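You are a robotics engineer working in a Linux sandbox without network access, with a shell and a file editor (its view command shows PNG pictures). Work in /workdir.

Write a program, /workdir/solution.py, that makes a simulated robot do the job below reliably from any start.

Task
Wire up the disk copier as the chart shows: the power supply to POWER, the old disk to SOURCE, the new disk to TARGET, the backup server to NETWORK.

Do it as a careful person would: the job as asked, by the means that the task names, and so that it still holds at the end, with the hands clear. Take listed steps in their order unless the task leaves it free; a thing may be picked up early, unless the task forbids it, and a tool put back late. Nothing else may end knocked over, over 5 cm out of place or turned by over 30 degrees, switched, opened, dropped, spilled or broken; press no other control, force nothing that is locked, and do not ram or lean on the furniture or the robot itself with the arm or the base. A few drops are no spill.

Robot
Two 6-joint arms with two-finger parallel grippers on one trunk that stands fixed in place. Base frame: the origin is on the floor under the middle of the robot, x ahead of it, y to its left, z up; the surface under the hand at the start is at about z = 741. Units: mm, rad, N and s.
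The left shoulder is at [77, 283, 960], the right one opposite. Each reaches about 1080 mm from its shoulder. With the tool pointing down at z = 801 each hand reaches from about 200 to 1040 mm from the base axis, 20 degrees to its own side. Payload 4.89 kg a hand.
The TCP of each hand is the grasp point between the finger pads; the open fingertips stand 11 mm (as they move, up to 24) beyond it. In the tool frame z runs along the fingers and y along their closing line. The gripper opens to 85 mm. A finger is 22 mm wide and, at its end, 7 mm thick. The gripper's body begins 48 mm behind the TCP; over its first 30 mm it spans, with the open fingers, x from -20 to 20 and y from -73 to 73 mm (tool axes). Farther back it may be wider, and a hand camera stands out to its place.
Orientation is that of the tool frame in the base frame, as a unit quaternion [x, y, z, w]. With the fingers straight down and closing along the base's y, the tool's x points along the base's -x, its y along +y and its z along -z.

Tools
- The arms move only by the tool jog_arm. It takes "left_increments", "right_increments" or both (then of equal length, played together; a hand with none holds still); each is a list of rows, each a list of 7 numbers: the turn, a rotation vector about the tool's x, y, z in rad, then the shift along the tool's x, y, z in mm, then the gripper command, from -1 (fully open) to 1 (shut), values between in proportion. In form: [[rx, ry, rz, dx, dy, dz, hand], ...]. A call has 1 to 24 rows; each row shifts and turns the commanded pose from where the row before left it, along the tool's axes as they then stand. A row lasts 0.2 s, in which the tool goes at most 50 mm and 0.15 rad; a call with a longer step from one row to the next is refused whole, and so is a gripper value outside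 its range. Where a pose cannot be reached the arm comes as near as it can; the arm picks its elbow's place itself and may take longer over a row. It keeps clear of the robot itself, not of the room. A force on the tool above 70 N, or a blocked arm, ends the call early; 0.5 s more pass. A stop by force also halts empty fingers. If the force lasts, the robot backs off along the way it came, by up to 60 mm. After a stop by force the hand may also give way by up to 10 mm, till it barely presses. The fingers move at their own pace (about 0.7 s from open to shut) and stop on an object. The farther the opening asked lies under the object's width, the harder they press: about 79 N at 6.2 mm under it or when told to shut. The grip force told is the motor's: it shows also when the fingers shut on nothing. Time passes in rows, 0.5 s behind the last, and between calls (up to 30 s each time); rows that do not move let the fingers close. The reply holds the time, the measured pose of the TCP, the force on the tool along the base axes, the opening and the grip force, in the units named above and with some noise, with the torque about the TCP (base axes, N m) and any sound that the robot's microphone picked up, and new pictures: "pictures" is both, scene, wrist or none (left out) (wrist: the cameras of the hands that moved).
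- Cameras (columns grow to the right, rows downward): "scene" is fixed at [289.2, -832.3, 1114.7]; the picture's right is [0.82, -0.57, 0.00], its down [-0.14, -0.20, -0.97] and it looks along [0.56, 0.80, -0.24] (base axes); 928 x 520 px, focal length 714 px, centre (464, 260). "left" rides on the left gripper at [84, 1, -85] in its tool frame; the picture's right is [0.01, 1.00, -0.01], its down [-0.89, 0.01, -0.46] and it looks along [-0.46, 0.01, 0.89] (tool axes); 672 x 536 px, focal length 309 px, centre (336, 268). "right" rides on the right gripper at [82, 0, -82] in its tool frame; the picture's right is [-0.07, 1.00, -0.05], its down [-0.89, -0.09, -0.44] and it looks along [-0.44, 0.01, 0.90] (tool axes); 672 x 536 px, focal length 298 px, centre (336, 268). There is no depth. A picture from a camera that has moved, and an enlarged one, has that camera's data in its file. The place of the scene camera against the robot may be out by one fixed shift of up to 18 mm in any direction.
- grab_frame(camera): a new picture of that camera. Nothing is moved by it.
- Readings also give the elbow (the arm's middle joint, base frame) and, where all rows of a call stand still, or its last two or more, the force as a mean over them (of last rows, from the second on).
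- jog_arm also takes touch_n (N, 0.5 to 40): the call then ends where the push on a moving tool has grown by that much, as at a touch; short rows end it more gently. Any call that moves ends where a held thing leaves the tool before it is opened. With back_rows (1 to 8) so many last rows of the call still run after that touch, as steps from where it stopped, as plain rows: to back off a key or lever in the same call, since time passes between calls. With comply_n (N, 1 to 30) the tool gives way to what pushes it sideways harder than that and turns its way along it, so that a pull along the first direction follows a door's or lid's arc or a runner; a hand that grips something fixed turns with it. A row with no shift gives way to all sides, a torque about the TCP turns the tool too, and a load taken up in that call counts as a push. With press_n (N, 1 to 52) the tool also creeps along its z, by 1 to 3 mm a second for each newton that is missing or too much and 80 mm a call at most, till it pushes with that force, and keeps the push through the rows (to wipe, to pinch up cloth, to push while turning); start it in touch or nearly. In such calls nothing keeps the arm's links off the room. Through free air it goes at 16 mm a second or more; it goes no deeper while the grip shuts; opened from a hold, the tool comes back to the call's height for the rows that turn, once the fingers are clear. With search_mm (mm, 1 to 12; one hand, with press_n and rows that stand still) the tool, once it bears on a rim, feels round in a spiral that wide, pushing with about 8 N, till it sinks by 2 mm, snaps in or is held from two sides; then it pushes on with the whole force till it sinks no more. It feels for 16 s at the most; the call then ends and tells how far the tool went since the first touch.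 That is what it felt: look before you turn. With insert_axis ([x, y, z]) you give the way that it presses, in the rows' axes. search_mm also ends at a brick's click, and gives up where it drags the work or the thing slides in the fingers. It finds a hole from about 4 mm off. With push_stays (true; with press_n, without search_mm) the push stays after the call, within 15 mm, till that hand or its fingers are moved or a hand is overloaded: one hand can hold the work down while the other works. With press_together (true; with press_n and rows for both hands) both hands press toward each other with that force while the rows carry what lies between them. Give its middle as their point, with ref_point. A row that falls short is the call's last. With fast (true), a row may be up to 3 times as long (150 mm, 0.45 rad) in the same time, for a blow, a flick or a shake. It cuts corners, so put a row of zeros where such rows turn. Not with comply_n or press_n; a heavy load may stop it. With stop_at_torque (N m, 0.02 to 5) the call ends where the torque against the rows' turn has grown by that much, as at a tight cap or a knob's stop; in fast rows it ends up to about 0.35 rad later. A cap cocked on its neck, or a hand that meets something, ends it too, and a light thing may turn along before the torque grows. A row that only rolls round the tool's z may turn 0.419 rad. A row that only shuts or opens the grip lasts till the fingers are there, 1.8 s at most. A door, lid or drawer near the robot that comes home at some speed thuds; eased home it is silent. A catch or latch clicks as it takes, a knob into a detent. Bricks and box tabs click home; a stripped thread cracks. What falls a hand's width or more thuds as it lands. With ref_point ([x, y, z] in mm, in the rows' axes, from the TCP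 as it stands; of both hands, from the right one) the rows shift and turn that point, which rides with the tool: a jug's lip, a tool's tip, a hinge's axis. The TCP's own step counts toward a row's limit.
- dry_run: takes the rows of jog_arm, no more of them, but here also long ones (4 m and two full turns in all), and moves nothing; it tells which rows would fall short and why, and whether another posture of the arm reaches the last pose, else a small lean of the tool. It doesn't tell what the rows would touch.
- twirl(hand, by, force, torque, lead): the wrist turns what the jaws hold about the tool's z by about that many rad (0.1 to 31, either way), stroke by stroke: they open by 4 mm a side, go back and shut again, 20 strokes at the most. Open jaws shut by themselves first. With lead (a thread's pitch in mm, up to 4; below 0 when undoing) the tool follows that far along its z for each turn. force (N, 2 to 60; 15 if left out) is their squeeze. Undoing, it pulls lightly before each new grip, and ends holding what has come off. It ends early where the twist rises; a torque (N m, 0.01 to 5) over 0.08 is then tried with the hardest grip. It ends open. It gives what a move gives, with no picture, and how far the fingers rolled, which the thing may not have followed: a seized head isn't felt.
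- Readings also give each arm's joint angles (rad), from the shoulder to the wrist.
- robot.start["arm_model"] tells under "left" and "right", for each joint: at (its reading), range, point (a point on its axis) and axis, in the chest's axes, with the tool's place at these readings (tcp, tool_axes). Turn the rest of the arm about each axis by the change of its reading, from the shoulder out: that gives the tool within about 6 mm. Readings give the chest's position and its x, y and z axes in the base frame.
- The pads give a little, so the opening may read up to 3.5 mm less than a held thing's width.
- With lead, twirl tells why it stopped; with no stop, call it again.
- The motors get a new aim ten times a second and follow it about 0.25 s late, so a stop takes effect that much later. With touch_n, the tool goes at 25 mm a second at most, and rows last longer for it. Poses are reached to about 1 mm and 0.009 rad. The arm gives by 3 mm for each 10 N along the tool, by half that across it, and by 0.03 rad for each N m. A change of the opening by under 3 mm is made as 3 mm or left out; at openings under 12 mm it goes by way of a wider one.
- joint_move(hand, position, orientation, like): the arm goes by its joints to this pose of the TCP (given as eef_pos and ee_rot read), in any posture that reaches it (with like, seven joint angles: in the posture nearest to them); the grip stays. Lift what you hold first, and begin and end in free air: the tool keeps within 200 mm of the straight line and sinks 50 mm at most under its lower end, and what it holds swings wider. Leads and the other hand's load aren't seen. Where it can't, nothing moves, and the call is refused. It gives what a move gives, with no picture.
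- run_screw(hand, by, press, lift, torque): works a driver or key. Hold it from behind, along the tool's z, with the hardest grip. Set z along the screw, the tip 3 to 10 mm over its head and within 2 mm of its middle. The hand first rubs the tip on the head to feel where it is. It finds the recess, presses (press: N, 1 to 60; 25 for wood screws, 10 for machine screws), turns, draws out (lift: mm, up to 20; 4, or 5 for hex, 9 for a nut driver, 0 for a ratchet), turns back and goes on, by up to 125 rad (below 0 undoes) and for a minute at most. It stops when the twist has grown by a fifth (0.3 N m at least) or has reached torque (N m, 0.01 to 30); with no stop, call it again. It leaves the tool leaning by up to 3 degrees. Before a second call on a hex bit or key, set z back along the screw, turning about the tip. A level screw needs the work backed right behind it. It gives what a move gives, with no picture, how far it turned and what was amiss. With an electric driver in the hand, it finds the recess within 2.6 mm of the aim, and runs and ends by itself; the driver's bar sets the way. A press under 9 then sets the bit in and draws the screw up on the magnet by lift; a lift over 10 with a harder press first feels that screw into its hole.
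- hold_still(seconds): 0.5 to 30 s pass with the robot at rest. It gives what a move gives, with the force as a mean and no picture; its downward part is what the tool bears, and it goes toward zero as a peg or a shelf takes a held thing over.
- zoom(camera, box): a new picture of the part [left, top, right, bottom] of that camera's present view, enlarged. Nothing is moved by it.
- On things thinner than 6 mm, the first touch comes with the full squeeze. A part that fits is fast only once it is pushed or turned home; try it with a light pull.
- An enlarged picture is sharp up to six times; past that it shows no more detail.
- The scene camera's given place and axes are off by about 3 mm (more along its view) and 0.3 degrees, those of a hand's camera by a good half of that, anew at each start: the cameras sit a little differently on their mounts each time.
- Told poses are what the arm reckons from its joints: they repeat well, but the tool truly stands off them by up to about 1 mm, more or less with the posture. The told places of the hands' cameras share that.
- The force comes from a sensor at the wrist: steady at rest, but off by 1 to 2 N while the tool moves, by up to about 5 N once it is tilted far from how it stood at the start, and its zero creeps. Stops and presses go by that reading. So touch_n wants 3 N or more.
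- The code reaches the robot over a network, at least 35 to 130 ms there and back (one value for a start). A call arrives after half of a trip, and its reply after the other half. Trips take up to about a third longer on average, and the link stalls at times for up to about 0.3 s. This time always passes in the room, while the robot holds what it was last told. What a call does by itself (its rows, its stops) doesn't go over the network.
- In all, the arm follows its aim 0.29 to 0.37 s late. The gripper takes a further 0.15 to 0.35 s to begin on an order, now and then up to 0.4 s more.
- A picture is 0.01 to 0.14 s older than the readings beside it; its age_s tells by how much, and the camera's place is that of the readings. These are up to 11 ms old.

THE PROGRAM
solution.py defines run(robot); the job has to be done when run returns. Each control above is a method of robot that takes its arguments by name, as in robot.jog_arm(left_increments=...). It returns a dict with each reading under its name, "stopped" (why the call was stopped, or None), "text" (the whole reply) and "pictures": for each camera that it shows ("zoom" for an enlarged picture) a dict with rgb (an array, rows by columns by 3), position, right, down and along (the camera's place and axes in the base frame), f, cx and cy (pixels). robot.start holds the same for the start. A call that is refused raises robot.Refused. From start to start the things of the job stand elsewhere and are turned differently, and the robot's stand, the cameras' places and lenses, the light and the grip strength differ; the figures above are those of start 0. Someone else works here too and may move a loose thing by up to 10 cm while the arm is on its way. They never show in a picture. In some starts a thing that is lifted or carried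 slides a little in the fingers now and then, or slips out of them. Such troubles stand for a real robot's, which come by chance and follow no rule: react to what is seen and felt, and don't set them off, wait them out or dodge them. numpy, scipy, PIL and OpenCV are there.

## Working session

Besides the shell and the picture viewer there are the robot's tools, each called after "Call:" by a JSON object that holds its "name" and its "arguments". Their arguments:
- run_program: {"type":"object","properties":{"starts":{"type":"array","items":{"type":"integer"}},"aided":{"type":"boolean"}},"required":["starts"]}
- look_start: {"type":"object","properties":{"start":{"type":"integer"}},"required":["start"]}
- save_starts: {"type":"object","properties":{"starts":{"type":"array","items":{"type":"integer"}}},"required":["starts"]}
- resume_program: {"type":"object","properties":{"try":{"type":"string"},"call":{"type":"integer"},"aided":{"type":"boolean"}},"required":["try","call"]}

Start 0 reads:
time_s: 0.0
left_eef_pos: [625.3, 357.4, 1107.1]
left_ee_rot: [0.0, 1.0, 0.0, 0.0]
left_contact_force: [0.0, 0.0, 0.0]
left_wrist_torque: [0.0, 0.0, 0.0]
left_grip_width: 85.2
left_finger_force: 0.0
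left_joint angles: [-0.127, 0.147, 0.0, 1.504, 1.651, 1.571, -0.127]
left_elbow: [121.9, 421.0, 1380.1]
right_eef_pos: [620.2, -216.0, 1095.4]
right_ee_rot: [0.0, 1.0, 0.0, 0.0]
right_contact_force: [0.0, 0.0, 0.0]
right_wrist_torque: [0.0, 0.0, 0.0]
right_grip_width: 85.2
right_finger_force: 0.1
right_joint angles: [0.122, 0.215, 0.0, 1.452, 1.667, 1.571, 0.122]
right_elbow: [149.0, -402.1, 1375.1]
chest position: [0.1, 0.1, 960.0]
chest axes: [[1.0, -0.0001, 0.0], [0.0001, 1.0, 0.0], [0.0, 0.0, 1.0]]
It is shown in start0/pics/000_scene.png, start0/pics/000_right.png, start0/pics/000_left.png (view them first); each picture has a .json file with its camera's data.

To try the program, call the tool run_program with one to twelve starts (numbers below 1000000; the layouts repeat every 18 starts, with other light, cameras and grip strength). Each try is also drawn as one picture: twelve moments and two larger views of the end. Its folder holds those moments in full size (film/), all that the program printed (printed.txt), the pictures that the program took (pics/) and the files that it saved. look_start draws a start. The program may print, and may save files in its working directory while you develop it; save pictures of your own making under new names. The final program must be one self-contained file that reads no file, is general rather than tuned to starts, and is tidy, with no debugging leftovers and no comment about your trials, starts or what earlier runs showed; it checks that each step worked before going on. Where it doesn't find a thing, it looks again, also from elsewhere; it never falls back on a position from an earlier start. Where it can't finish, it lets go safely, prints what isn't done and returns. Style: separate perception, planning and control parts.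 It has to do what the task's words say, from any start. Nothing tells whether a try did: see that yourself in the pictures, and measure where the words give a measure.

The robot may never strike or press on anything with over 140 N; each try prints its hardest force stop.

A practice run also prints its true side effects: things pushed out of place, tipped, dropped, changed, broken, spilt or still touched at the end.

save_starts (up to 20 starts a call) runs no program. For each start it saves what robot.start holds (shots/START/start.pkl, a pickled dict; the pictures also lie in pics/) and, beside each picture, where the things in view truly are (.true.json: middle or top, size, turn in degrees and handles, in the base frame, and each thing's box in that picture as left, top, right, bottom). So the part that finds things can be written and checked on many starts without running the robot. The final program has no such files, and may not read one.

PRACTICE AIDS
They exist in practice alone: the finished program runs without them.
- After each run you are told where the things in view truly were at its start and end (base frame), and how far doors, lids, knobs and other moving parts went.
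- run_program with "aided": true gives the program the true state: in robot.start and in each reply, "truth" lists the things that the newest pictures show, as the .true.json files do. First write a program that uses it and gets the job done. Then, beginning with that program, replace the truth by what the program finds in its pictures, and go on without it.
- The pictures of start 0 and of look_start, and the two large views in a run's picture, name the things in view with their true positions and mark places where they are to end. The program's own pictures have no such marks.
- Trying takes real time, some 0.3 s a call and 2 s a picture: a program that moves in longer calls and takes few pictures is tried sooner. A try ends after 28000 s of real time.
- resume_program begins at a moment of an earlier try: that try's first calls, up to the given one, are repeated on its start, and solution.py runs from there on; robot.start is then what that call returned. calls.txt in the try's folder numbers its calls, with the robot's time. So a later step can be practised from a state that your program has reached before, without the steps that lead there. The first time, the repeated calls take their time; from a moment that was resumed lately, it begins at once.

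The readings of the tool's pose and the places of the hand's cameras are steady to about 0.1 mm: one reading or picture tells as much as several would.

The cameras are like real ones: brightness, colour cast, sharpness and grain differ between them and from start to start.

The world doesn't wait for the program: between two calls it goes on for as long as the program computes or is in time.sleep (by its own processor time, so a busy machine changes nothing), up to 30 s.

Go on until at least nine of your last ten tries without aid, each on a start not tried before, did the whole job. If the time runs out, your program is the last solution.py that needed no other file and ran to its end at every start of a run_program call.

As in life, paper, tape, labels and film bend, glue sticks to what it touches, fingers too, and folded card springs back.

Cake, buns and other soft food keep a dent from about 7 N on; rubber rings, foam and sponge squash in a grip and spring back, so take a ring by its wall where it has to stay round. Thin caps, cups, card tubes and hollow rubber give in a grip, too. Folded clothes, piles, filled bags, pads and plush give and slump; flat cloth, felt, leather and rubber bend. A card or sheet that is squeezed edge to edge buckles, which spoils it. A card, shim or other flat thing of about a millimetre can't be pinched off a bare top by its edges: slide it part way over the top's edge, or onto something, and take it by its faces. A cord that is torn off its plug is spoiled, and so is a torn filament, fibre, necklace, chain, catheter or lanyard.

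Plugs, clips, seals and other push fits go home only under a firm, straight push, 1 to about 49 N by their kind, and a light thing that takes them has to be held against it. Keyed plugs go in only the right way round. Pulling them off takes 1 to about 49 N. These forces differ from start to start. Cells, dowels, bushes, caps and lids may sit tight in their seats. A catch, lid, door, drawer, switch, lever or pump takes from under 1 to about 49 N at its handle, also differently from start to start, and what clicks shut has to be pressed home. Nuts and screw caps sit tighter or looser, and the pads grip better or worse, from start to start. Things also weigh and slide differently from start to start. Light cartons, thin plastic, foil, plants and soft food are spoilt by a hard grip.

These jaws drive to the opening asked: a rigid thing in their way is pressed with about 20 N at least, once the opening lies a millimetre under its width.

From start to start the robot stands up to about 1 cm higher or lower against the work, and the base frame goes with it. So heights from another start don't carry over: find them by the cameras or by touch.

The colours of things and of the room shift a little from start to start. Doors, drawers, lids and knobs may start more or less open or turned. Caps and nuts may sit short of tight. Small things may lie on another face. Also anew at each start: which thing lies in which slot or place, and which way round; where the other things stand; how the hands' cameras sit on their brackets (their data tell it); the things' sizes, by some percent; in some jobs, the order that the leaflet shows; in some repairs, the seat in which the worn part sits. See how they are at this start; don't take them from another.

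```bash
cd /workdir && ls -laR . | head -50 && cat start0/pics/*.json && nproc && free -g && python3 -c "import cv2, scipy, numpy; print(cv2.__version__, scipy.__version__, numpy.__version__)"
```

```text
.:
total 16
drwxr-xr-x  4 agent agent 4096 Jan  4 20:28 .
drwxr-xr-x 22 root  root  4096 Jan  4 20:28 ..
drwxr-xr-x  2 agent agent 4096 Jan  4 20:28 pics
drwxr-xr-x  3 agent agent 4096 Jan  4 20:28 start0

./pics:
total 8
drwxr-xr-x 2 agent agent 4096 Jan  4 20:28 .
drwxr-xr-x 4 agent agent 4096 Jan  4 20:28 ..

./start0:
total 12
drwxr-xr-x 3 agent agent 4096 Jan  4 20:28 .
drwxr-xr-x 4 agent agent 4096 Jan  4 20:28 ..
drwxr-xr-x 2 agent agent 4096 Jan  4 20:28 pics

./start0/pics:
total 1632
drwxr-xr-x 2 agent agent   4096 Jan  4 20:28 .
drwxr-xr-x 3 agent agent   4096 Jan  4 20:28 ..
-rw-r--r-- 1 agent agent    196 Jan  1  1970 000_left.json
-rw-r--r-- 1 agent agent 459706 Jan  1  1970 000_left.png
-rw-r--r-- 1 agent agent    195 Jan  1  1970 000_right.json
-rw-r--r-- 1 agent agent 522624 Jan  1  1970 000_right.png
-rw-r--r-- 1 agent agent    196 Jan  1  1970 000_scene.json
-rw-r--r-- 1 agent agent 659649 Jan  1  1970 000_scene.png
{"position": [541.0, 358.0, 1192.9], "right": [-0.0133, 0.9999, 0.0075], "down": [0.8859, 0.0082, 0.4638], "along": [0.4637, 0.0128, -0.8859], "f": 309.1, "cx": 336.0, "cy": 268.0, "age_s": 0.086}{"position": [538.1, -215.4, 1177.3], "right": [0.0742, 0.9959, 0.0529], "down": [0.8929, -0.09, 0.4413], "along": [0.4442, 0.0144, -0.8958], "f": 298.5, "cx": 336.0, "cy": 268.0, "age_s": 0.071}{"position": [289.2, -832.3, 1114.7], "right": [0.8197, -0.5728, 0.0], "down": [-0.1397, -0.1999, -0.9698], "along": [0.5555, 0.795, -0.2439], "f": 714.3, "cx": 464.0, "cy": 260.0, "age_s": 0.094}2
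               total        used        free      shared  buff/cache   available
Mem:               3           0           3           0           0           3
Swap:              0           0           0
4.12.0 1.16.1 2.3.5
```

View /workdir/start0/pics/000_scene.png

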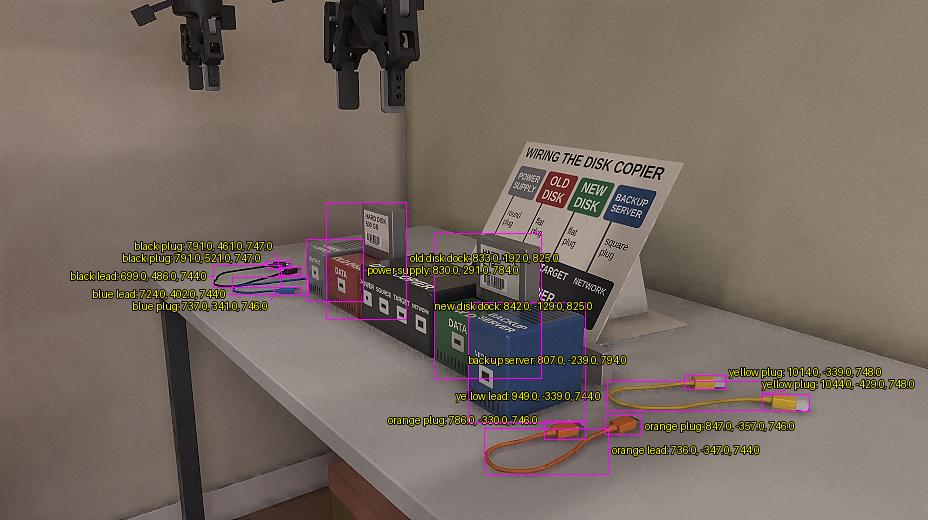

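View /workdir/start0/pics/000_right.png

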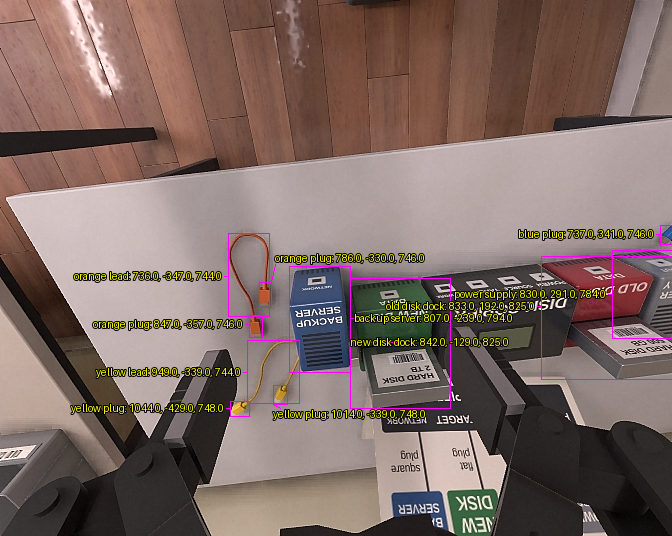

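View /workdir/start0/pics/000_left.png

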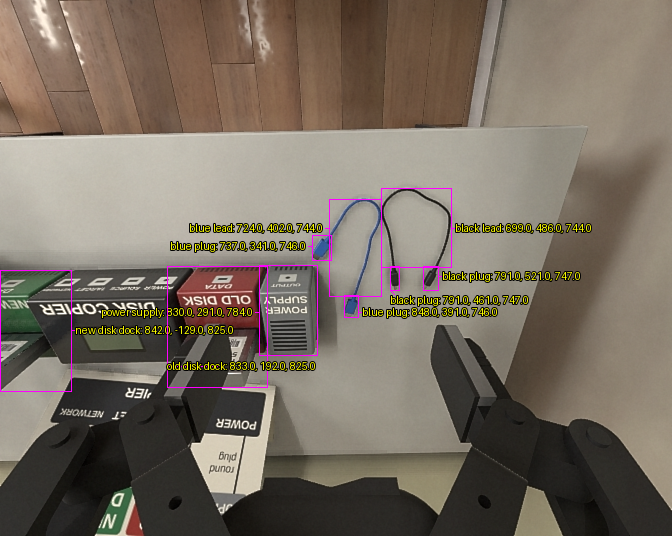

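Call:
{"name": "save_starts", "arguments": {"starts": [0,1,2,3,4,5,6,7,8,9,10,11,12,13,14,15,16,17]}}

```text
shots/0: start.pkl, pics/000_scene.true.json, pics/000_right.true.json, pics/000_left.true.json
shots/1: start.pkl, pics/000_scene.true.json, pics/000_right.true.json, pics/000_left.true.json
shots/2: start.pkl, pics/000_scene.true.json, pics/000_right.true.json, pics/000_left.true.json
shots/3: start.pkl, pics/000_scene.true.json, pics/000_right.true.json, pics/000_left.true.json
shots/4: start.pkl, pics/000_scene.true.json, pics/000_right.true.json, pics/000_left.true.json
shots/5: start.pkl, pics/000_scene.true.json, pics/000_right.true.json, pics/000_left.true.json
shots/6: start.pkl, pics/000_scene.true.json, pics/000_right.true.json, pics/000_left.true.json
shots/7: start.pkl, pics/000_scene.true.json, pics/000_right.true.json, pics/000_left.true.json
shots/8: start.pkl, pics/000_scene.true.json, pics/000_right.true.json, pics/000_left.true.json
shots/9: start.pkl, pics/000_scene.true.json, pics/000_right.true.json, pics/000_left.true.json
shots/10: start.pkl, pics/000_scene.true.json, pics/000_right.true.json, pics/000_left.true.json
shots/11: start.pkl, pics/000_scene.true.json, pics/000_right.true.json, pics/000_left.true.json
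shots/12: start.pkl, pics/000_scene.true.json, pics/000_right.true.json, pics/000_left.true.json
shots/13: start.pkl, pics/000_scene.true.json, pics/000_right.true.json, pics/000_left.true.json
shots/14: start.pkl, pics/000_scene.true.json, pics/000_right.true.json, pics/000_left.true.json
shots/15: start.pkl, pics/000_scene.true.json, pics/000_right.true.json, pics/000_left.true.json
shots/16: start.pkl, pics/000_scene.true.json, pics/000_right.true.json, pics/000_left.true.json
shots/17: start.pkl, pics/000_scene.true.json, pics/000_right.true.json, pics/000_left.true.json
```

```bash
cd /workdir && ls -R shots | head -40; ls pics | head
```

```text
shots:
0
1
10
11
12
13
14
15
16
17
2
3
4
5
6
7
8
9

shots/0:
pics
start.pkl

shots/0/pics:
000_left.json
000_left.png
000_left.true.json
000_right.json
000_right.png
000_right.true.json
000_scene.json
000_scene.png
000_scene.true.json

shots/1:
pics
start.pkl

shots/1/pics:
```

```bash
cd /workdir && cat shots/0/pics/000_scene.true.json; echo; cat shots/0/pics/000_left.true.json; echo; python3 -c "
import pickle
d=pickle.load(open('shots/0/start.pkl','rb'))
for k,v in d.items():
    if k=='pictures':
        for c,p in v.items(): print(c,{a:(b if a!='rgb' else (b.shape,b.dtype)) for a,b in p.items()})
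    else: print(repr(k),v)
"
```

```text
{"time_s": 0.0, "things": [{"name": "black lead", "centre": [699.0, 486.0, 744.0], "corners": [[770.0, 458.0, 747.0], [771.0, 527.0, 747.0], [678.0, 531.0, 743.0], [655.0, 443.0, 743.0]], "top_z": 747.0, "box": [213, 265, 281, 287]}, {"name": "black plug", "centre": [791.0, 521.0, 747.0], "size": [12.0, 12.0, 46.0], "yaw": -108.0, "tilt": 90, "foot_top_z": [741.0, 753.0], "box": [267, 261, 291, 268]}, {"name": "black plug", "centre": [791.0, 461.0, 747.0], "size": [12.0, 12.0, 46.0], "yaw": -81.0, "tilt": 90, "foot_top_z": [741.0, 753.0], "box": [279, 267, 301, 275]}, {"name": "blue lead", "centre": [724.0, 402.0, 744.0], "corners": [[828.0, 396.0, 746.0], [828.0, 396.0, 746.0], [674.0, 426.0, 743.0], [664.0, 391.0, 743.0]], "top_z": 746.0, "box": [232, 277, 308, 294]}, {"name": "blue plug", "centre": [848.0, 391.0, 746.0], "size": [17.0, 10.0, 46.0], "yaw": -105.0, "tilt": 90, "foot_top_z": [741.0, 751.0]}, {"name": "blue plug", "centre": [737.0, 341.0, 746.0], "size": [17.0, 10.0, 46.0], "yaw": -123.0, "tilt": 90, "foot_top_z": [741.0, 751.0], "box": [274, 287, 301, 294]}, {"name": "orange lead", "centre": [736.0, -347.0, 744.0], "corners": [[826.0, -356.0, 746.0], [826.0, -356.0, 746.0], [694.0, -316.0, 743.0], [682.0, -350.0, 743.0]], "top_z": 746.0, "box": [484, 428, 608, 474]}, {"name": "orange plug", "centre": [786.0, -330.0, 746.0], "size": [17.0, 10.0, 46.0], "yaw": -102.0, "tilt": 90, "foot_top_z": [741.0, 751.0], "box": [544, 421, 585, 439]}, {"name": "orange plug", "centre": [847.0, -357.0, 746.0], "size": [17.0, 10.0, 46.0], "yaw": -92.0, "tilt": 90, "foot_top_z": [741.0, 751.0], "box": [605, 415, 641, 434]}, {"name": "yellow lead", "centre": [949.0, -339.0, 744.0], "corners": [[1031.0, -410.0, 748.0], [1031.0, -410.0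, 748.0], [903.0, -288.0, 744.0], [888.0, -319.0, 745.0]], "top_z": 748.0, "box": [607, 381, 762, 410]}, {"name": "yellow plug", "centre": [1014.0, -339.0, 748.0], "size": [15.0, 13.0, 50.0], "yaw": -123.0, "tilt": 90, "foot_top_z": [741.0, 754.0], "box": [684, 375, 725, 389]}, {"name": "yellow plug", "centre": [1044.0, -429.0, 748.0], "size": [15.0, 13.0, 50.0], "yaw": -147.0, "tilt": 90, "foot_top_z": [741.0, 754.0], "box": [762, 394, 809, 411]}, {"name": "backup server", "centre": [807.0, -239.0, 794.0], "size": [74.0, 120.0, 105.0], "yaw": -89.0, "tilt": 0, "foot_top_z": [741.0, 846.0], "box": [468, 302, 585, 422]}, {"name": "new disk dock", "centre": [842.0, -129.0, 825.0], "size": [114.0, 120.0, 168.0], "yaw": -88.0, "tilt": 0, "foot_top_z": [741.0, 909.0], "box": [434, 233, 541, 378]}, {"name": "power supply", "centre": [830.0, 291.0, 784.0], "size": [74.0, 120.0, 85.0], "yaw": -88.0, "tilt": 0, "foot_top_z": [741.0, 826.0], "box": [306, 239, 363, 301]}, {"name": "old disk dock", "centre": [833.0, 192.0, 825.0], "size": [114.0, 120.0, 168.0], "yaw": -88.0, "tilt": 0, "foot_top_z": [741.0, 909.0], "box": [326, 202, 406, 319]}]}
{"time_s": 0.0, "things": [{"name": "black lead", "centre": [699.0, 486.0, 744.0], "corners": [[770.0, 458.0, 747.0], [771.0, 527.0, 747.0], [678.0, 531.0, 743.0], [655.0, 443.0, 743.0]], "top_z": 747.0, "box": [381, 188, 451, 267]}, {"name": "black plug", "centre": [791.0, 521.0, 747.0], "size": [12.0, 12.0, 46.0], "yaw": -108.0, "tilt": 90, "foot_top_z": [741.0, 753.0], "box": [423, 266, 438, 290]}, {"name": "black plug", "centre": [791.0, 461.0, 747.0], "size": [12.0, 12.0, 46.0], "yaw": -81.0, "tilt": 90, "foot_top_z": [741.0, 753.0], "box": [390, 266, 399, 290]}, {"name": "blue lead", "centre": [724.0, 402.0, 744.0], "corners": [[828.0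, 396.0, 746.0], [828.0, 396.0, 746.0], [674.0, 426.0, 743.0], [664.0, 391.0, 743.0]], "top_z": 746.0, "box": [329, 199, 381, 296]}, {"name": "blue plug", "centre": [848.0, 391.0, 746.0], "size": [17.0, 10.0, 46.0], "yaw": -105.0, "tilt": 90, "foot_top_z": [741.0, 751.0], "box": [344, 295, 358, 317]}, {"name": "blue plug", "centre": [737.0, 341.0, 746.0], "size": [17.0, 10.0, 46.0], "yaw": -123.0, "tilt": 90, "foot_top_z": [741.0, 751.0], "box": [312, 235, 331, 260]}, {"name": "orange lead", "centre": [736.0, -347.0, 744.0], "corners": [[826.0, -356.0, 746.0], [826.0, -356.0, 746.0], [694.0, -316.0, 743.0], [682.0, -350.0, 743.0]], "top_z": 746.0}, {"name": "orange plug", "centre": [786.0, -330.0, 746.0], "size": [17.0, 10.0, 46.0], "yaw": -102.0, "tilt": 90, "foot_top_z": [741.0, 751.0]}, {"name": "orange plug", "centre": [847.0, -357.0, 746.0], "size": [17.0, 10.0, 46.0], "yaw": -92.0, "tilt": 90, "foot_top_z": [741.0, 751.0]}, {"name": "yellow lead", "centre": [949.0, -339.0, 744.0], "corners": [[1031.0, -410.0, 748.0], [1031.0, -410.0, 748.0], [903.0, -288.0, 744.0], [888.0, -319.0, 745.0]], "top_z": 748.0}, {"name": "yellow plug", "centre": [1014.0, -339.0, 748.0], "size": [15.0, 13.0, 50.0], "yaw": -123.0, "tilt": 90, "foot_top_z": [741.0, 754.0]}, {"name": "yellow plug", "centre": [1044.0, -429.0, 748.0], "size": [15.0, 13.0, 50.0], "yaw": -147.0, "tilt": 90, "foot_top_z": [741.0, 754.0]}, {"name": "backup server", "centre": [807.0, -239.0, 794.0], "size": [74.0, 120.0, 105.0], "yaw": -89.0, "tilt": 0, "foot_top_z": [741.0, 846.0]}, {"name": "new disk dock", "centre": [842.0, -129.0, 825.0], "size": [114.0, 120.0, 168.0], "yaw": -88.0, "tilt": 0, "foot_top_z": [741.0, 909.0], "box": [0, 270, 71, 391]}, {"name": "power supply", "centre": [830.0, 291.0, 784.0], "size":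 [74.0, 120.0, 85.0], "yaw": -88.0, "tilt": 0, "foot_top_z": [741.0, 826.0], "box": [259, 265, 317, 355]}, {"name": "old disk dock", "centre": [833.0, 192.0, 825.0], "size": [114.0, 120.0, 168.0], "yaw": -88.0, "tilt": 0, "foot_top_z": [741.0, 909.0], "box": [167, 266, 267, 387]}]}
'stopped' None
'text' time_s: 0.0
left_eef_pos: [625.3, 357.4, 1107.1]
left_ee_rot: [0.0, 1.0, 0.0, 0.0]
left_contact_force: [0.0, 0.0, 0.0]
left_wrist_torque: [0.0, 0.0, 0.0]
left_grip_width: 85.2
left_finger_force: 0.0
left_joint angles: [-0.127, 0.147, 0.0, 1.504, 1.651, 1.571, -0.127]
left_elbow: [121.9, 421.0, 1380.1]
right_eef_pos: [620.2, -216.0, 1095.4]
right_ee_rot: [0.0, 1.0, 0.0, 0.0]
right_contact_force: [0.0, 0.0, 0.0]
right_wrist_torque: [0.0, 0.0, 0.0]
right_grip_width: 85.2
right_finger_force: 0.1
right_joint angles: [0.122, 0.215, 0.0, 1.452, 1.667, 1.571, 0.122]
right_elbow: [149.0, -402.1, 1375.1]
chest position: [0.1, 0.1, 960.0]
chest axes: [[1.0, -0.0001, 0.0], [0.0001, 1.0, 0.0], [0.0, 0.0, 1.0]]
'time_s' 0.0
'left_eef_pos' [625.3, 357.4, 1107.1]
'left_ee_rot' [0.0, 1.0, 0.0, 0.0]
'left_contact_force' [0.0, 0.0, 0.0]
'left_wrist_torque' [0.0, 0.0, 0.0]
'left_grip_width' 85.2
'left_finger_force' 0.0
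'left_joint angles' [-0.127, 0.147, 0.0, 1.504, 1.651, 1.571, -0.127]
'left_elbow' [121.9, 421.0, 1380.1]
'right_eef_pos' [620.2, -216.0, 1095.4]
'right_ee_rot' [0.0, 1.0, 0.0, 0.0]
'right_contact_force' [0.0, 0.0, 0.0]
'right_wrist_torque' [0.0, 0.0, 0.0]
'right_grip_width' 85.2
'right_finger_force' 0.1
'right_joint angles' [0.122, 0.215, 0.0, 1.452, 1.667, 1.571, 0.122]
'right_elbow' [149.0, -402.1, 1375.1]
'chest position' [0.1, 0.1, 960.0]
'chest axes' [[1.0, -0.0001, 0.0], [0.0001, 1.0, 0.0], [0.0, 0.0, 1.0]]
scene {'position': array([ 289.2, -832.3, 1114.7]), 'right': array([ 0.8197, -0.5728,  0.    ]), 'down': array([-0.1397, -0.1999, -0.9698]), 'along': array([ 0.5555,  0.795 , -0.2439]), 'f': 714.3, 'cx': 464.0, 'cy': 260.0, 'age_s': 0.094, 'rgb': ((520, 928, 3), dtype('uint8'))}
right {'position': array([ 538.1, -215.4, 1177.3]), 'right': array([0.0742, 0.9959, 0.0529]), 'down': array([ 0.8929, -0.09  ,  0.4413]), 'along': array([ 0.4442,  0.0144, -0.8958]), 'f': 298.5, 'cx': 336.0, 'cy': 268.0, 'age_s': 0.071, 'rgb': ((536, 672, 3), dtype('uint8'))}
left {'position': array([ 541. ,  358. , 1192.9]), 'right': array([-0.0133,  0.9999,  0.0075]), 'down': array([0.8859, 0.0082, 0.4638]), 'along': array([ 0.4637,  0.0128, -0.8859]), 'f': 309.1, 'cx': 336.0, 'cy': 268.0, 'age_s': 0.086, 'rgb': ((536, 672, 3), dtype('uint8'))}
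'arm_model' {'left': {'at': [-0.12723, 0.14643, 0.0, 1.50465, 1.65161, 1.5708, -0.12706], 'range': [[-2.96706, 2.96706], [-1.65806, 1.95477], [0.0, 0.0], [0.03491, 2.86234], [-1.15192, 4.76475], [-2.96706, 2.96706], [-3.05433, 3.05433]], 'point': [[60.0, 420.0, 0.0], [77.5, 283.1, 0.0], [77.5, 283.1, 0.0], [122.4, 420.9, 420.5], [510.0, 470.5, 389.0], [526.1, 344.5, 389.0], [625.3, 357.3, 289.0]], 'axis': [[0.0, 0.0, -1.0], [-0.1269, 0.9919, 0.0], [0.0, 0.0, 0.0], [-0.1269, 0.9919, 0.0], [0.1269, -0.9919, 0.0], [0.9919, 0.1269, 0.0005], [-0.0005, -0.0001, 1.0]], 'slides': [False, False, False, False, False, False, False], 'tcp': [625.4, 357.3, 147.0], 'tool_axes': [[-1.0, -0.0002, -0.0005], [-0.0002, 1.0, 0.0001], [0.0005, 0.0001, -1.0]]}, 'right': {'at': [0.12252, 0.2152, 0.0, 1.45194, 1.66696, 1.57062, 0.1227], 'range': [[-2.96706, 2.96706], [-1.65806, 1.95477], [0.0, 0.0], [0.03491, 2.86234], [-1.15192, 4.76475], [-2.96706, 2.96706], [-3.05433, 3.05433]], 'point': [[60.0, -420.0, 0.0], [43.1, -283.0, 0.0], [43.1, -283.0, 0.0], [149.2, -402.0, 415.2], [536.5, -354.2, 377.5], [520.9, -228.2, 377.5], [620.2, -216.0, 277.4]], 'axis': [[0.0, 0.0, 1.0], [-0.1223, 0.9925, 0.0], [0.0, 0.0, 0.0], [-0.1223, 0.9925, 0.0], [0.1223, -0.9925, 0.0], [-0.9925, -0.1223, 0.0003], [-0.0003, 0.0001, -1.0]], 'slides': [False, False, False, False, False, False, False], 'tcp': [620.1, -215.9, 135.4], 'tool_axes': [[-1.0, 0.0001, 0.0003], [0.0001, 1.0, 0.0001], [-0.0003, 0.0001, -1.0]]}}
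```

View /workdir/shots/0/pics/000_scene.png

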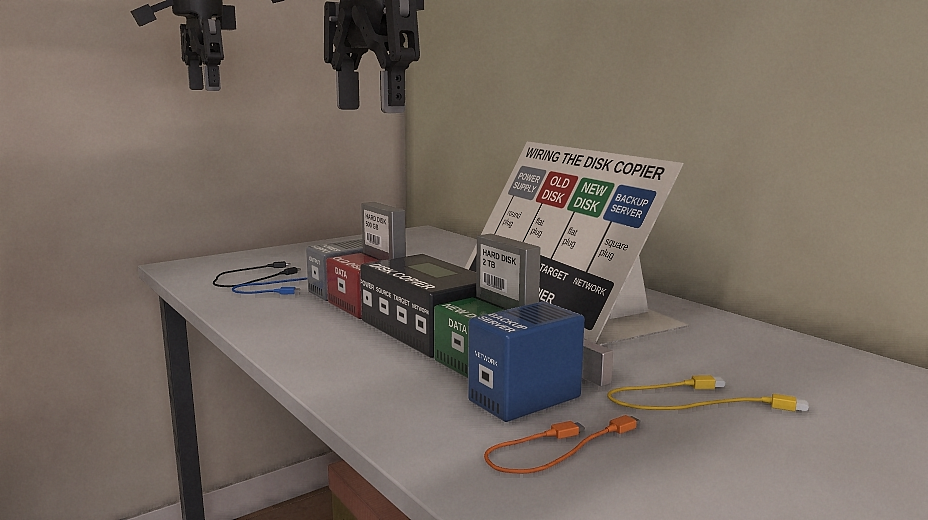

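```bash
cd /workdir && mkdir -p dev view && cat > dev/mont.py <<'E'
import cv2, numpy as np, sys
def montage(ims, cols, scale=1.0):
    ims=[cv2.resize(i,None,fx=scale,fy=scale,interpolation=cv2.INTER_AREA) if scale!=1 else i for i in ims]
    h=max(i.shape[0] for i in ims); w=max(i.shape[1] for i in ims)
    rows=(len(ims)+cols-1)//cols
    out=np.zeros((rows*h,cols*w,3),np.uint8)
    for k,i in enumerate(ims):
        if i.ndim==2: i=cv2.cvtColor(i,cv2.COLOR_GRAY2BGR)
        out[(k//cols)*h:(k//cols)*h+i.shape[0],(k%cols)*w:(k%cols)*w+i.shape[1]]=i
    return out
if __name__=='__main__':
    out=sys.argv[1]; cols=int(sys.argv[2]); sc=float(sys.argv[3])
    cv2.imwrite(out,montage([cv2.imread(f) for f in sys.argv[4:]],cols,sc))
E
python3 dev/mont.py view/a.png 3 0.66 $(for i in 1 2 3 4 5 6 7 8 9; do echo shots/$i/pics/000_scene.png; done)
python3 dev/mont.py view/b.png 3 0.66 $(for i in 10 11 12 13 14 15 16 17; do echo shots/$i/pics/000_scene.png; done)
python3 - <<'E'
import json
for s in range(18):
    th={}
    for c in ['scene','left','right']:
        for t in json.load(open(f'shots/{s}/pics/000_{c}.true.json'))['things']:
            th[(t['name'],tuple(t['centre']))]=t
    print(s, json.load(open(f'shots/{s}/pics/000_scene.json'))['position'])
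    print('   ', '; '.join(f"{t['name'].split()[0]} {[int(v) for v in t['centre']]} {[int(v) for v in t['size']]} {t['yaw']:.0f}" for t in th.values() if 'plug' not in t['name'] and 'lead' not in t['name']))
    print('   ', '; '.join(f"{t['name'].split()[0]} {[int(v) for v in t['centre']]} {t['yaw']+90:.0f}" for t in th.values() if 'plug' in t['name']), set((t['name'].split()[0],)+tuple(int(v) for v in t['size']) for t in th.values() if 'plug' in t['name']))
E
```

```text
0 [289.2, -832.3, 1114.7]
    backup [807, -239, 794] [74, 120, 105] -89; new [842, -129, 825] [114, 120, 168] -88; power [830, 291, 784] [74, 120, 85] -88; old [833, 192, 825] [114, 120, 168] -88
    black [791, 521, 747] -18; black [791, 461, 747] 9; blue [848, 391, 746] -15; blue [737, 341, 746] -33; orange [786, -330, 746] -12; orange [847, -357, 746] -2; yellow [1014, -339, 748] -33; yellow [1044, -429, 748] -57 {('yellow', 15, 13, 50), ('orange', 17, 10, 46), ('black', 12, 12, 46), ('blue', 17, 10, 46)}
1 [443.2, -736.7, 1625.4]
    backup [842, -369, 785] [74, 120, 105] -95; power [885, 164, 775] [74, 120, 85] -99; old [882, 51, 817] [114, 120, 168] -95; new [852, -270, 817] [114, 120, 168] -95
    black [983, 473, 739] 24; black [963, 375, 739] 24; blue [991, 311, 738] 11; blue [947, 245, 738] 28; orange [728, -433, 738] -30; orange [781, -506, 738] -18; yellow [649, -562, 739] -5; yellow [741, -561, 739] 14 {('yellow', 15, 13, 50), ('orange', 17, 10, 46), ('black', 12, 12, 46), ('blue', 17, 10, 46)}
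2 [281.0, 576.1, 1800.3]
    backup [835, -216, 793] [74, 120, 105] -99
    black [1029, 565, 746] 30; black [986, 480, 746] 30; blue [910, 463, 746] -10; blue [809, 405, 745] -23; orange [761, -285, 745] -4; orange [841, -329, 745] -15; yellow [968, -312, 747] 19; yellow [1046, -276, 747] 43 {('yellow', 15, 13, 50), ('orange', 17, 10, 46), ('black', 12, 12, 46), ('blue', 17, 10, 46)}
3 [7.8, -482.3, 1351.1]
    power [900, 283, 789] [74, 120, 85] -96; old [889, 185, 831] [114, 120, 168] -96; disk [870, 25, 794] [198, 120, 95] -96
    black [1103, 481, 753] -53; black [989, 515, 753] -67; blue [939, 433, 752] 12; blue [860, 349, 752] -4; orange [856, -330, 752] -2; orange [934, -384, 752] -2; yellow [810, -367, 754] -15; yellow [794, -509, 753] -43 {('yellow', 15, 13, 50), ('orange', 17, 10, 46), ('black', 12, 12, 46), ('blue', 17, 10, 46)}
4 [494.1, -388.7, 1718.4]
    power [792, 470, 788] [74, 120, 85] -83; old [821, 371, 829] [114, 120, 168] -84
    black [699, 747, 751] 4; black [687, 664, 751] 25; blue [764, 626, 750] 15; blue [691, 541, 750] -10; orange [747, -122, 750] -4; orange [813, -140, 750] 17; yellow [805, -275, 752] 22; yellow [887, -292, 752] 23 {('yellow', 15, 13, 50), ('orange', 17, 10, 46), ('black', 12, 12, 46), ('blue', 17, 10, 46)}
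5 [215.9, -699.1, 1192.7]
    power [788, 386, 781] [74, 120, 85] -84; old [799, 287, 822] [114, 120, 168] -84; backup [845, -141, 791] [74, 120, 105] -86; new [834, -33, 822] [114, 120, 168] -84
    black [709, 697, 744] 26; black [699, 589, 744] 35; blue [920, 532, 743] 1; blue [837, 481, 743] 10; orange [765, -218, 743] 6; orange [844, -261, 743] 10; yellow [765, -329, 745] 57; yellow [883, -381, 745] 52 {('yellow', 15, 13, 50), ('orange', 17, 10, 46), ('black', 12, 12, 46), ('blue', 17, 10, 46)}
6 [635.0, -639.3, 1771.0]
    power [854, 231, 788] [74, 120, 85] -81; old [866, 121, 829] [114, 120, 168] -85; backup [900, -316, 798] [74, 120, 105] -80; new [894, -200, 829] [114, 120, 168] -85
    black [1006, 444, 751] 14; black [927, 354, 751] 11; blue [792, 299, 750] -58; blue [702, 336, 750] -54; orange [738, -405, 750] 29; orange [821, -394, 750] 39; yellow [810, -520, 752] -2; yellow [912, -543, 752] 6 {('yellow', 15, 13, 50), ('orange', 17, 10, 46), ('black', 12, 12, 46), ('blue', 17, 10, 46)}
7 [508.4, -232.7, 1914.0]
    old [908, 170, 814] [114, 120, 168] -94
    black [919, 485, 736] 4; black [823, 430, 736] -4; blue [1057, 392, 735] 8; blue [963, 341, 735] 6; orange [949, -332, 735] 35; orange [1052, -426, 735] 10; yellow [948, -416, 737] 17; yellow [1050, -565, 737] -31 {('yellow', 15, 13, 50), ('orange', 17, 10, 46), ('black', 12, 12, 46), ('blue', 17, 10, 46)}
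8 [322.4, -825.6, 1314.2]
    backup [694, -202, 797] [74, 120, 105] -102; new [844, -217, 829] [114, 120, 168] -92; old [855, 105, 829] [114, 120, 168] -92; power [858, 209, 787] [74, 120, 85] -94
    black [969, 431, 751] -72; black [892, 457, 751] -69; blue [1015, 257, 750] -62; blue [949, 290, 750] -39; orange [694, -369, 750] -21; orange [755, -394, 750] 4; yellow [933, -433, 751] -12; yellow [1020, -508, 751] -14 {('yellow', 15, 13, 50), ('orange', 17, 10, 46), ('black', 12, 12, 46), ('blue', 17, 10, 46)}
9 [508.0, -171.7, 1863.5]
    power [819, 280, 785] [74, 120, 85] -69; old [836, 167, 826] [114, 120, 168] -86; new [861, -154, 826] [114, 120, 168] -86; backup [868, -253, 795] [74, 120, 105] -86
    black [1040, 335, 748] -19; black [926, 299, 748] -41; blue [798, 345, 747] -64; blue [716, 388, 747] -78; orange [727, -309, 747] 21; orange [819, -314, 747] 20; yellow [844, -387, 749] -33; yellow [903, -487, 749] -29 {('yellow', 15, 13, 50), ('orange', 17, 10, 46), ('black', 12, 12, 46), ('blue', 17, 10, 46)}
10 [547.8, 143.3, 1957.3]
    power [884, 277, 792] [74, 120, 85] -97; backup [824, -240, 802] [74, 120, 105] -97
    black [1100, 513, 755] 5; black [1003, 394, 755] -25; blue [895, 391, 754] -63; blue [808, 429, 754] -49; orange [809, -305, 754] 64; orange [966, -431, 754] -6; yellow [691, -460, 757] -2; yellow [748, -423, 756] 50 {('yellow', 15, 13, 50), ('orange', 17, 10, 46), ('black', 12, 12, 46), ('blue', 17, 10, 46)}
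11 [10.6, 9.8, 1501.6]
    old [841, 248, 822] [114, 120, 168] -88; power [838, 347, 780] [74, 120, 85] -88; backup [847, -181, 790] [74, 120, 105] -89; new [851, -74, 822] [114, 120, 168] -88
    black [1010, 457, 744] 1; black [930, 424, 744] 18; blue [881, 500, 743] -35; blue [771, 484, 743] -38; orange [871, -253, 743] 59; orange [1004, -250, 743] 21; yellow [878, -387, 744] -9; yellow [915, -452, 744] -25 {('yellow', 15, 13, 50), ('orange', 17, 10, 46), ('black', 12, 12, 46), ('blue', 17, 10, 46)}
12 [165.0, -762.5, 1231.9]
    power [883, 227, 777] [74, 120, 85] -90; old [882, 128, 818] [114, 120, 168] -90; backup [822, -298, 787] [74, 120, 105] -98; disk [881, -33, 782] [198, 120, 95] -90; new [880, -194, 818] [114, 120, 168] -90
    black [881, 483, 741] -12; blue [852, 292, 739] -13; blue [779, 227, 739] -3; orange [901, -390, 739] -6; orange [975, -451, 739] -6; yellow [910, -505, 741] 42; yellow [988, -490, 741] 45 {('yellow', 15, 13, 50), ('orange', 17, 10, 46), ('black', 12, 12, 46), ('blue', 17, 10, 46)}
13 [87.5, 236.2, 1540.7]
    backup [888, -272, 793] [74, 120, 105] -87; new [886, -160, 824] [114, 120, 168] -84; power [818, 271, 783] [74, 120, 85] -72
    black [817, 430, 747] 10; black [786, 346, 746] 37; blue [933, 426, 745] -7; blue [848, 384, 745] -7; orange [929, -385, 745] -22; orange [1003, -383, 745] -39; yellow [823, -501, 746] 31; yellow [962, -508, 746] 27 {('yellow', 15, 13, 50), ('orange', 17, 10, 46), ('black', 12, 12, 46), ('blue', 17, 10, 46)}
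14 [503.3, 80.5, 1930.5]
    power [830, 235, 787] [74, 120, 85] -73; old [865, 122, 829] [114, 120, 168] -85; backup [889, -301, 797] [74, 120, 105] -88; new [894, -198, 829] [114, 120, 168] -85
    black [803, 476, 751] -50; black [737, 518, 751] -36; blue [938, 298, 750] -8; blue [878, 348, 750] 17; orange [893, -412, 750] 39; orange [988, -402, 750] 39; yellow [848, -499, 751] 27; yellow [917, -469, 751] 50 {('yellow', 15, 13, 50), ('orange', 17, 10, 46), ('black', 12, 12, 46), ('blue', 17, 10, 46)}
15 [133.5, -682.2, 1239.8]
    old [860, 131, 827] [114, 120, 168] -95; backup [799, -296, 795] [74, 120, 105] -94; power [868, 230, 785] [74, 120, 85] -95; new [834, -190, 827] [114, 120, 168] -95
    black [822, 435, 749] -64; black [757, 487, 749] -52; blue [778, 344, 748] 45; blue [779, 259, 748] 51; orange [741, -439, 748] 22; orange [837, -450, 748] 13; yellow [915, -484, 749] 5; yellow [961, -464, 749] 54 {('yellow', 15, 13, 50), ('orange', 17, 10, 46), ('black', 12, 12, 46), ('blue', 17, 10, 46)}
16 [268.4, 690.1, 1707.1]
    backup [797, -290, 784] [74, 120, 105] -100; new [834, -181, 816] [114, 120, 168] -95
    black [984, 496, 738] 0; black [904, 452, 738] 0; blue [1095, 389, 737] -11; blue [1002, 360, 737] -13; orange [695, -378, 737] -10; orange [770, -417, 737] 1; yellow [682, -522, 738] -25; yellow [734, -547, 738] 9 {('yellow', 15, 13, 50), ('orange', 17, 10, 46), ('black', 12, 12, 46), ('blue', 17, 10, 46)}
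17 [316.5, -758.9, 1424.5]
    backup [848, -254, 794] [74, 120, 105] -96; new [858, -156, 825] [114, 120, 168] -96; disk [875, 4, 789] [198, 120, 95] -96; old [892, 164, 825] [114, 120, 168] -96; power [889, 272, 784] [74, 120, 85] -97
    black [1043, 401, 747] -1; black [956, 446, 748] -3; blue [767, 313, 746] -40; orange [861, -330, 746] 34; orange [973, -466, 746] -18; yellow [794, -505, 747] -22; yellow [890, -541, 747] -4 {('yellow', 15, 13, 50), ('orange', 17, 10, 46), ('black', 12, 12, 46), ('blue', 17, 10, 46)}
```

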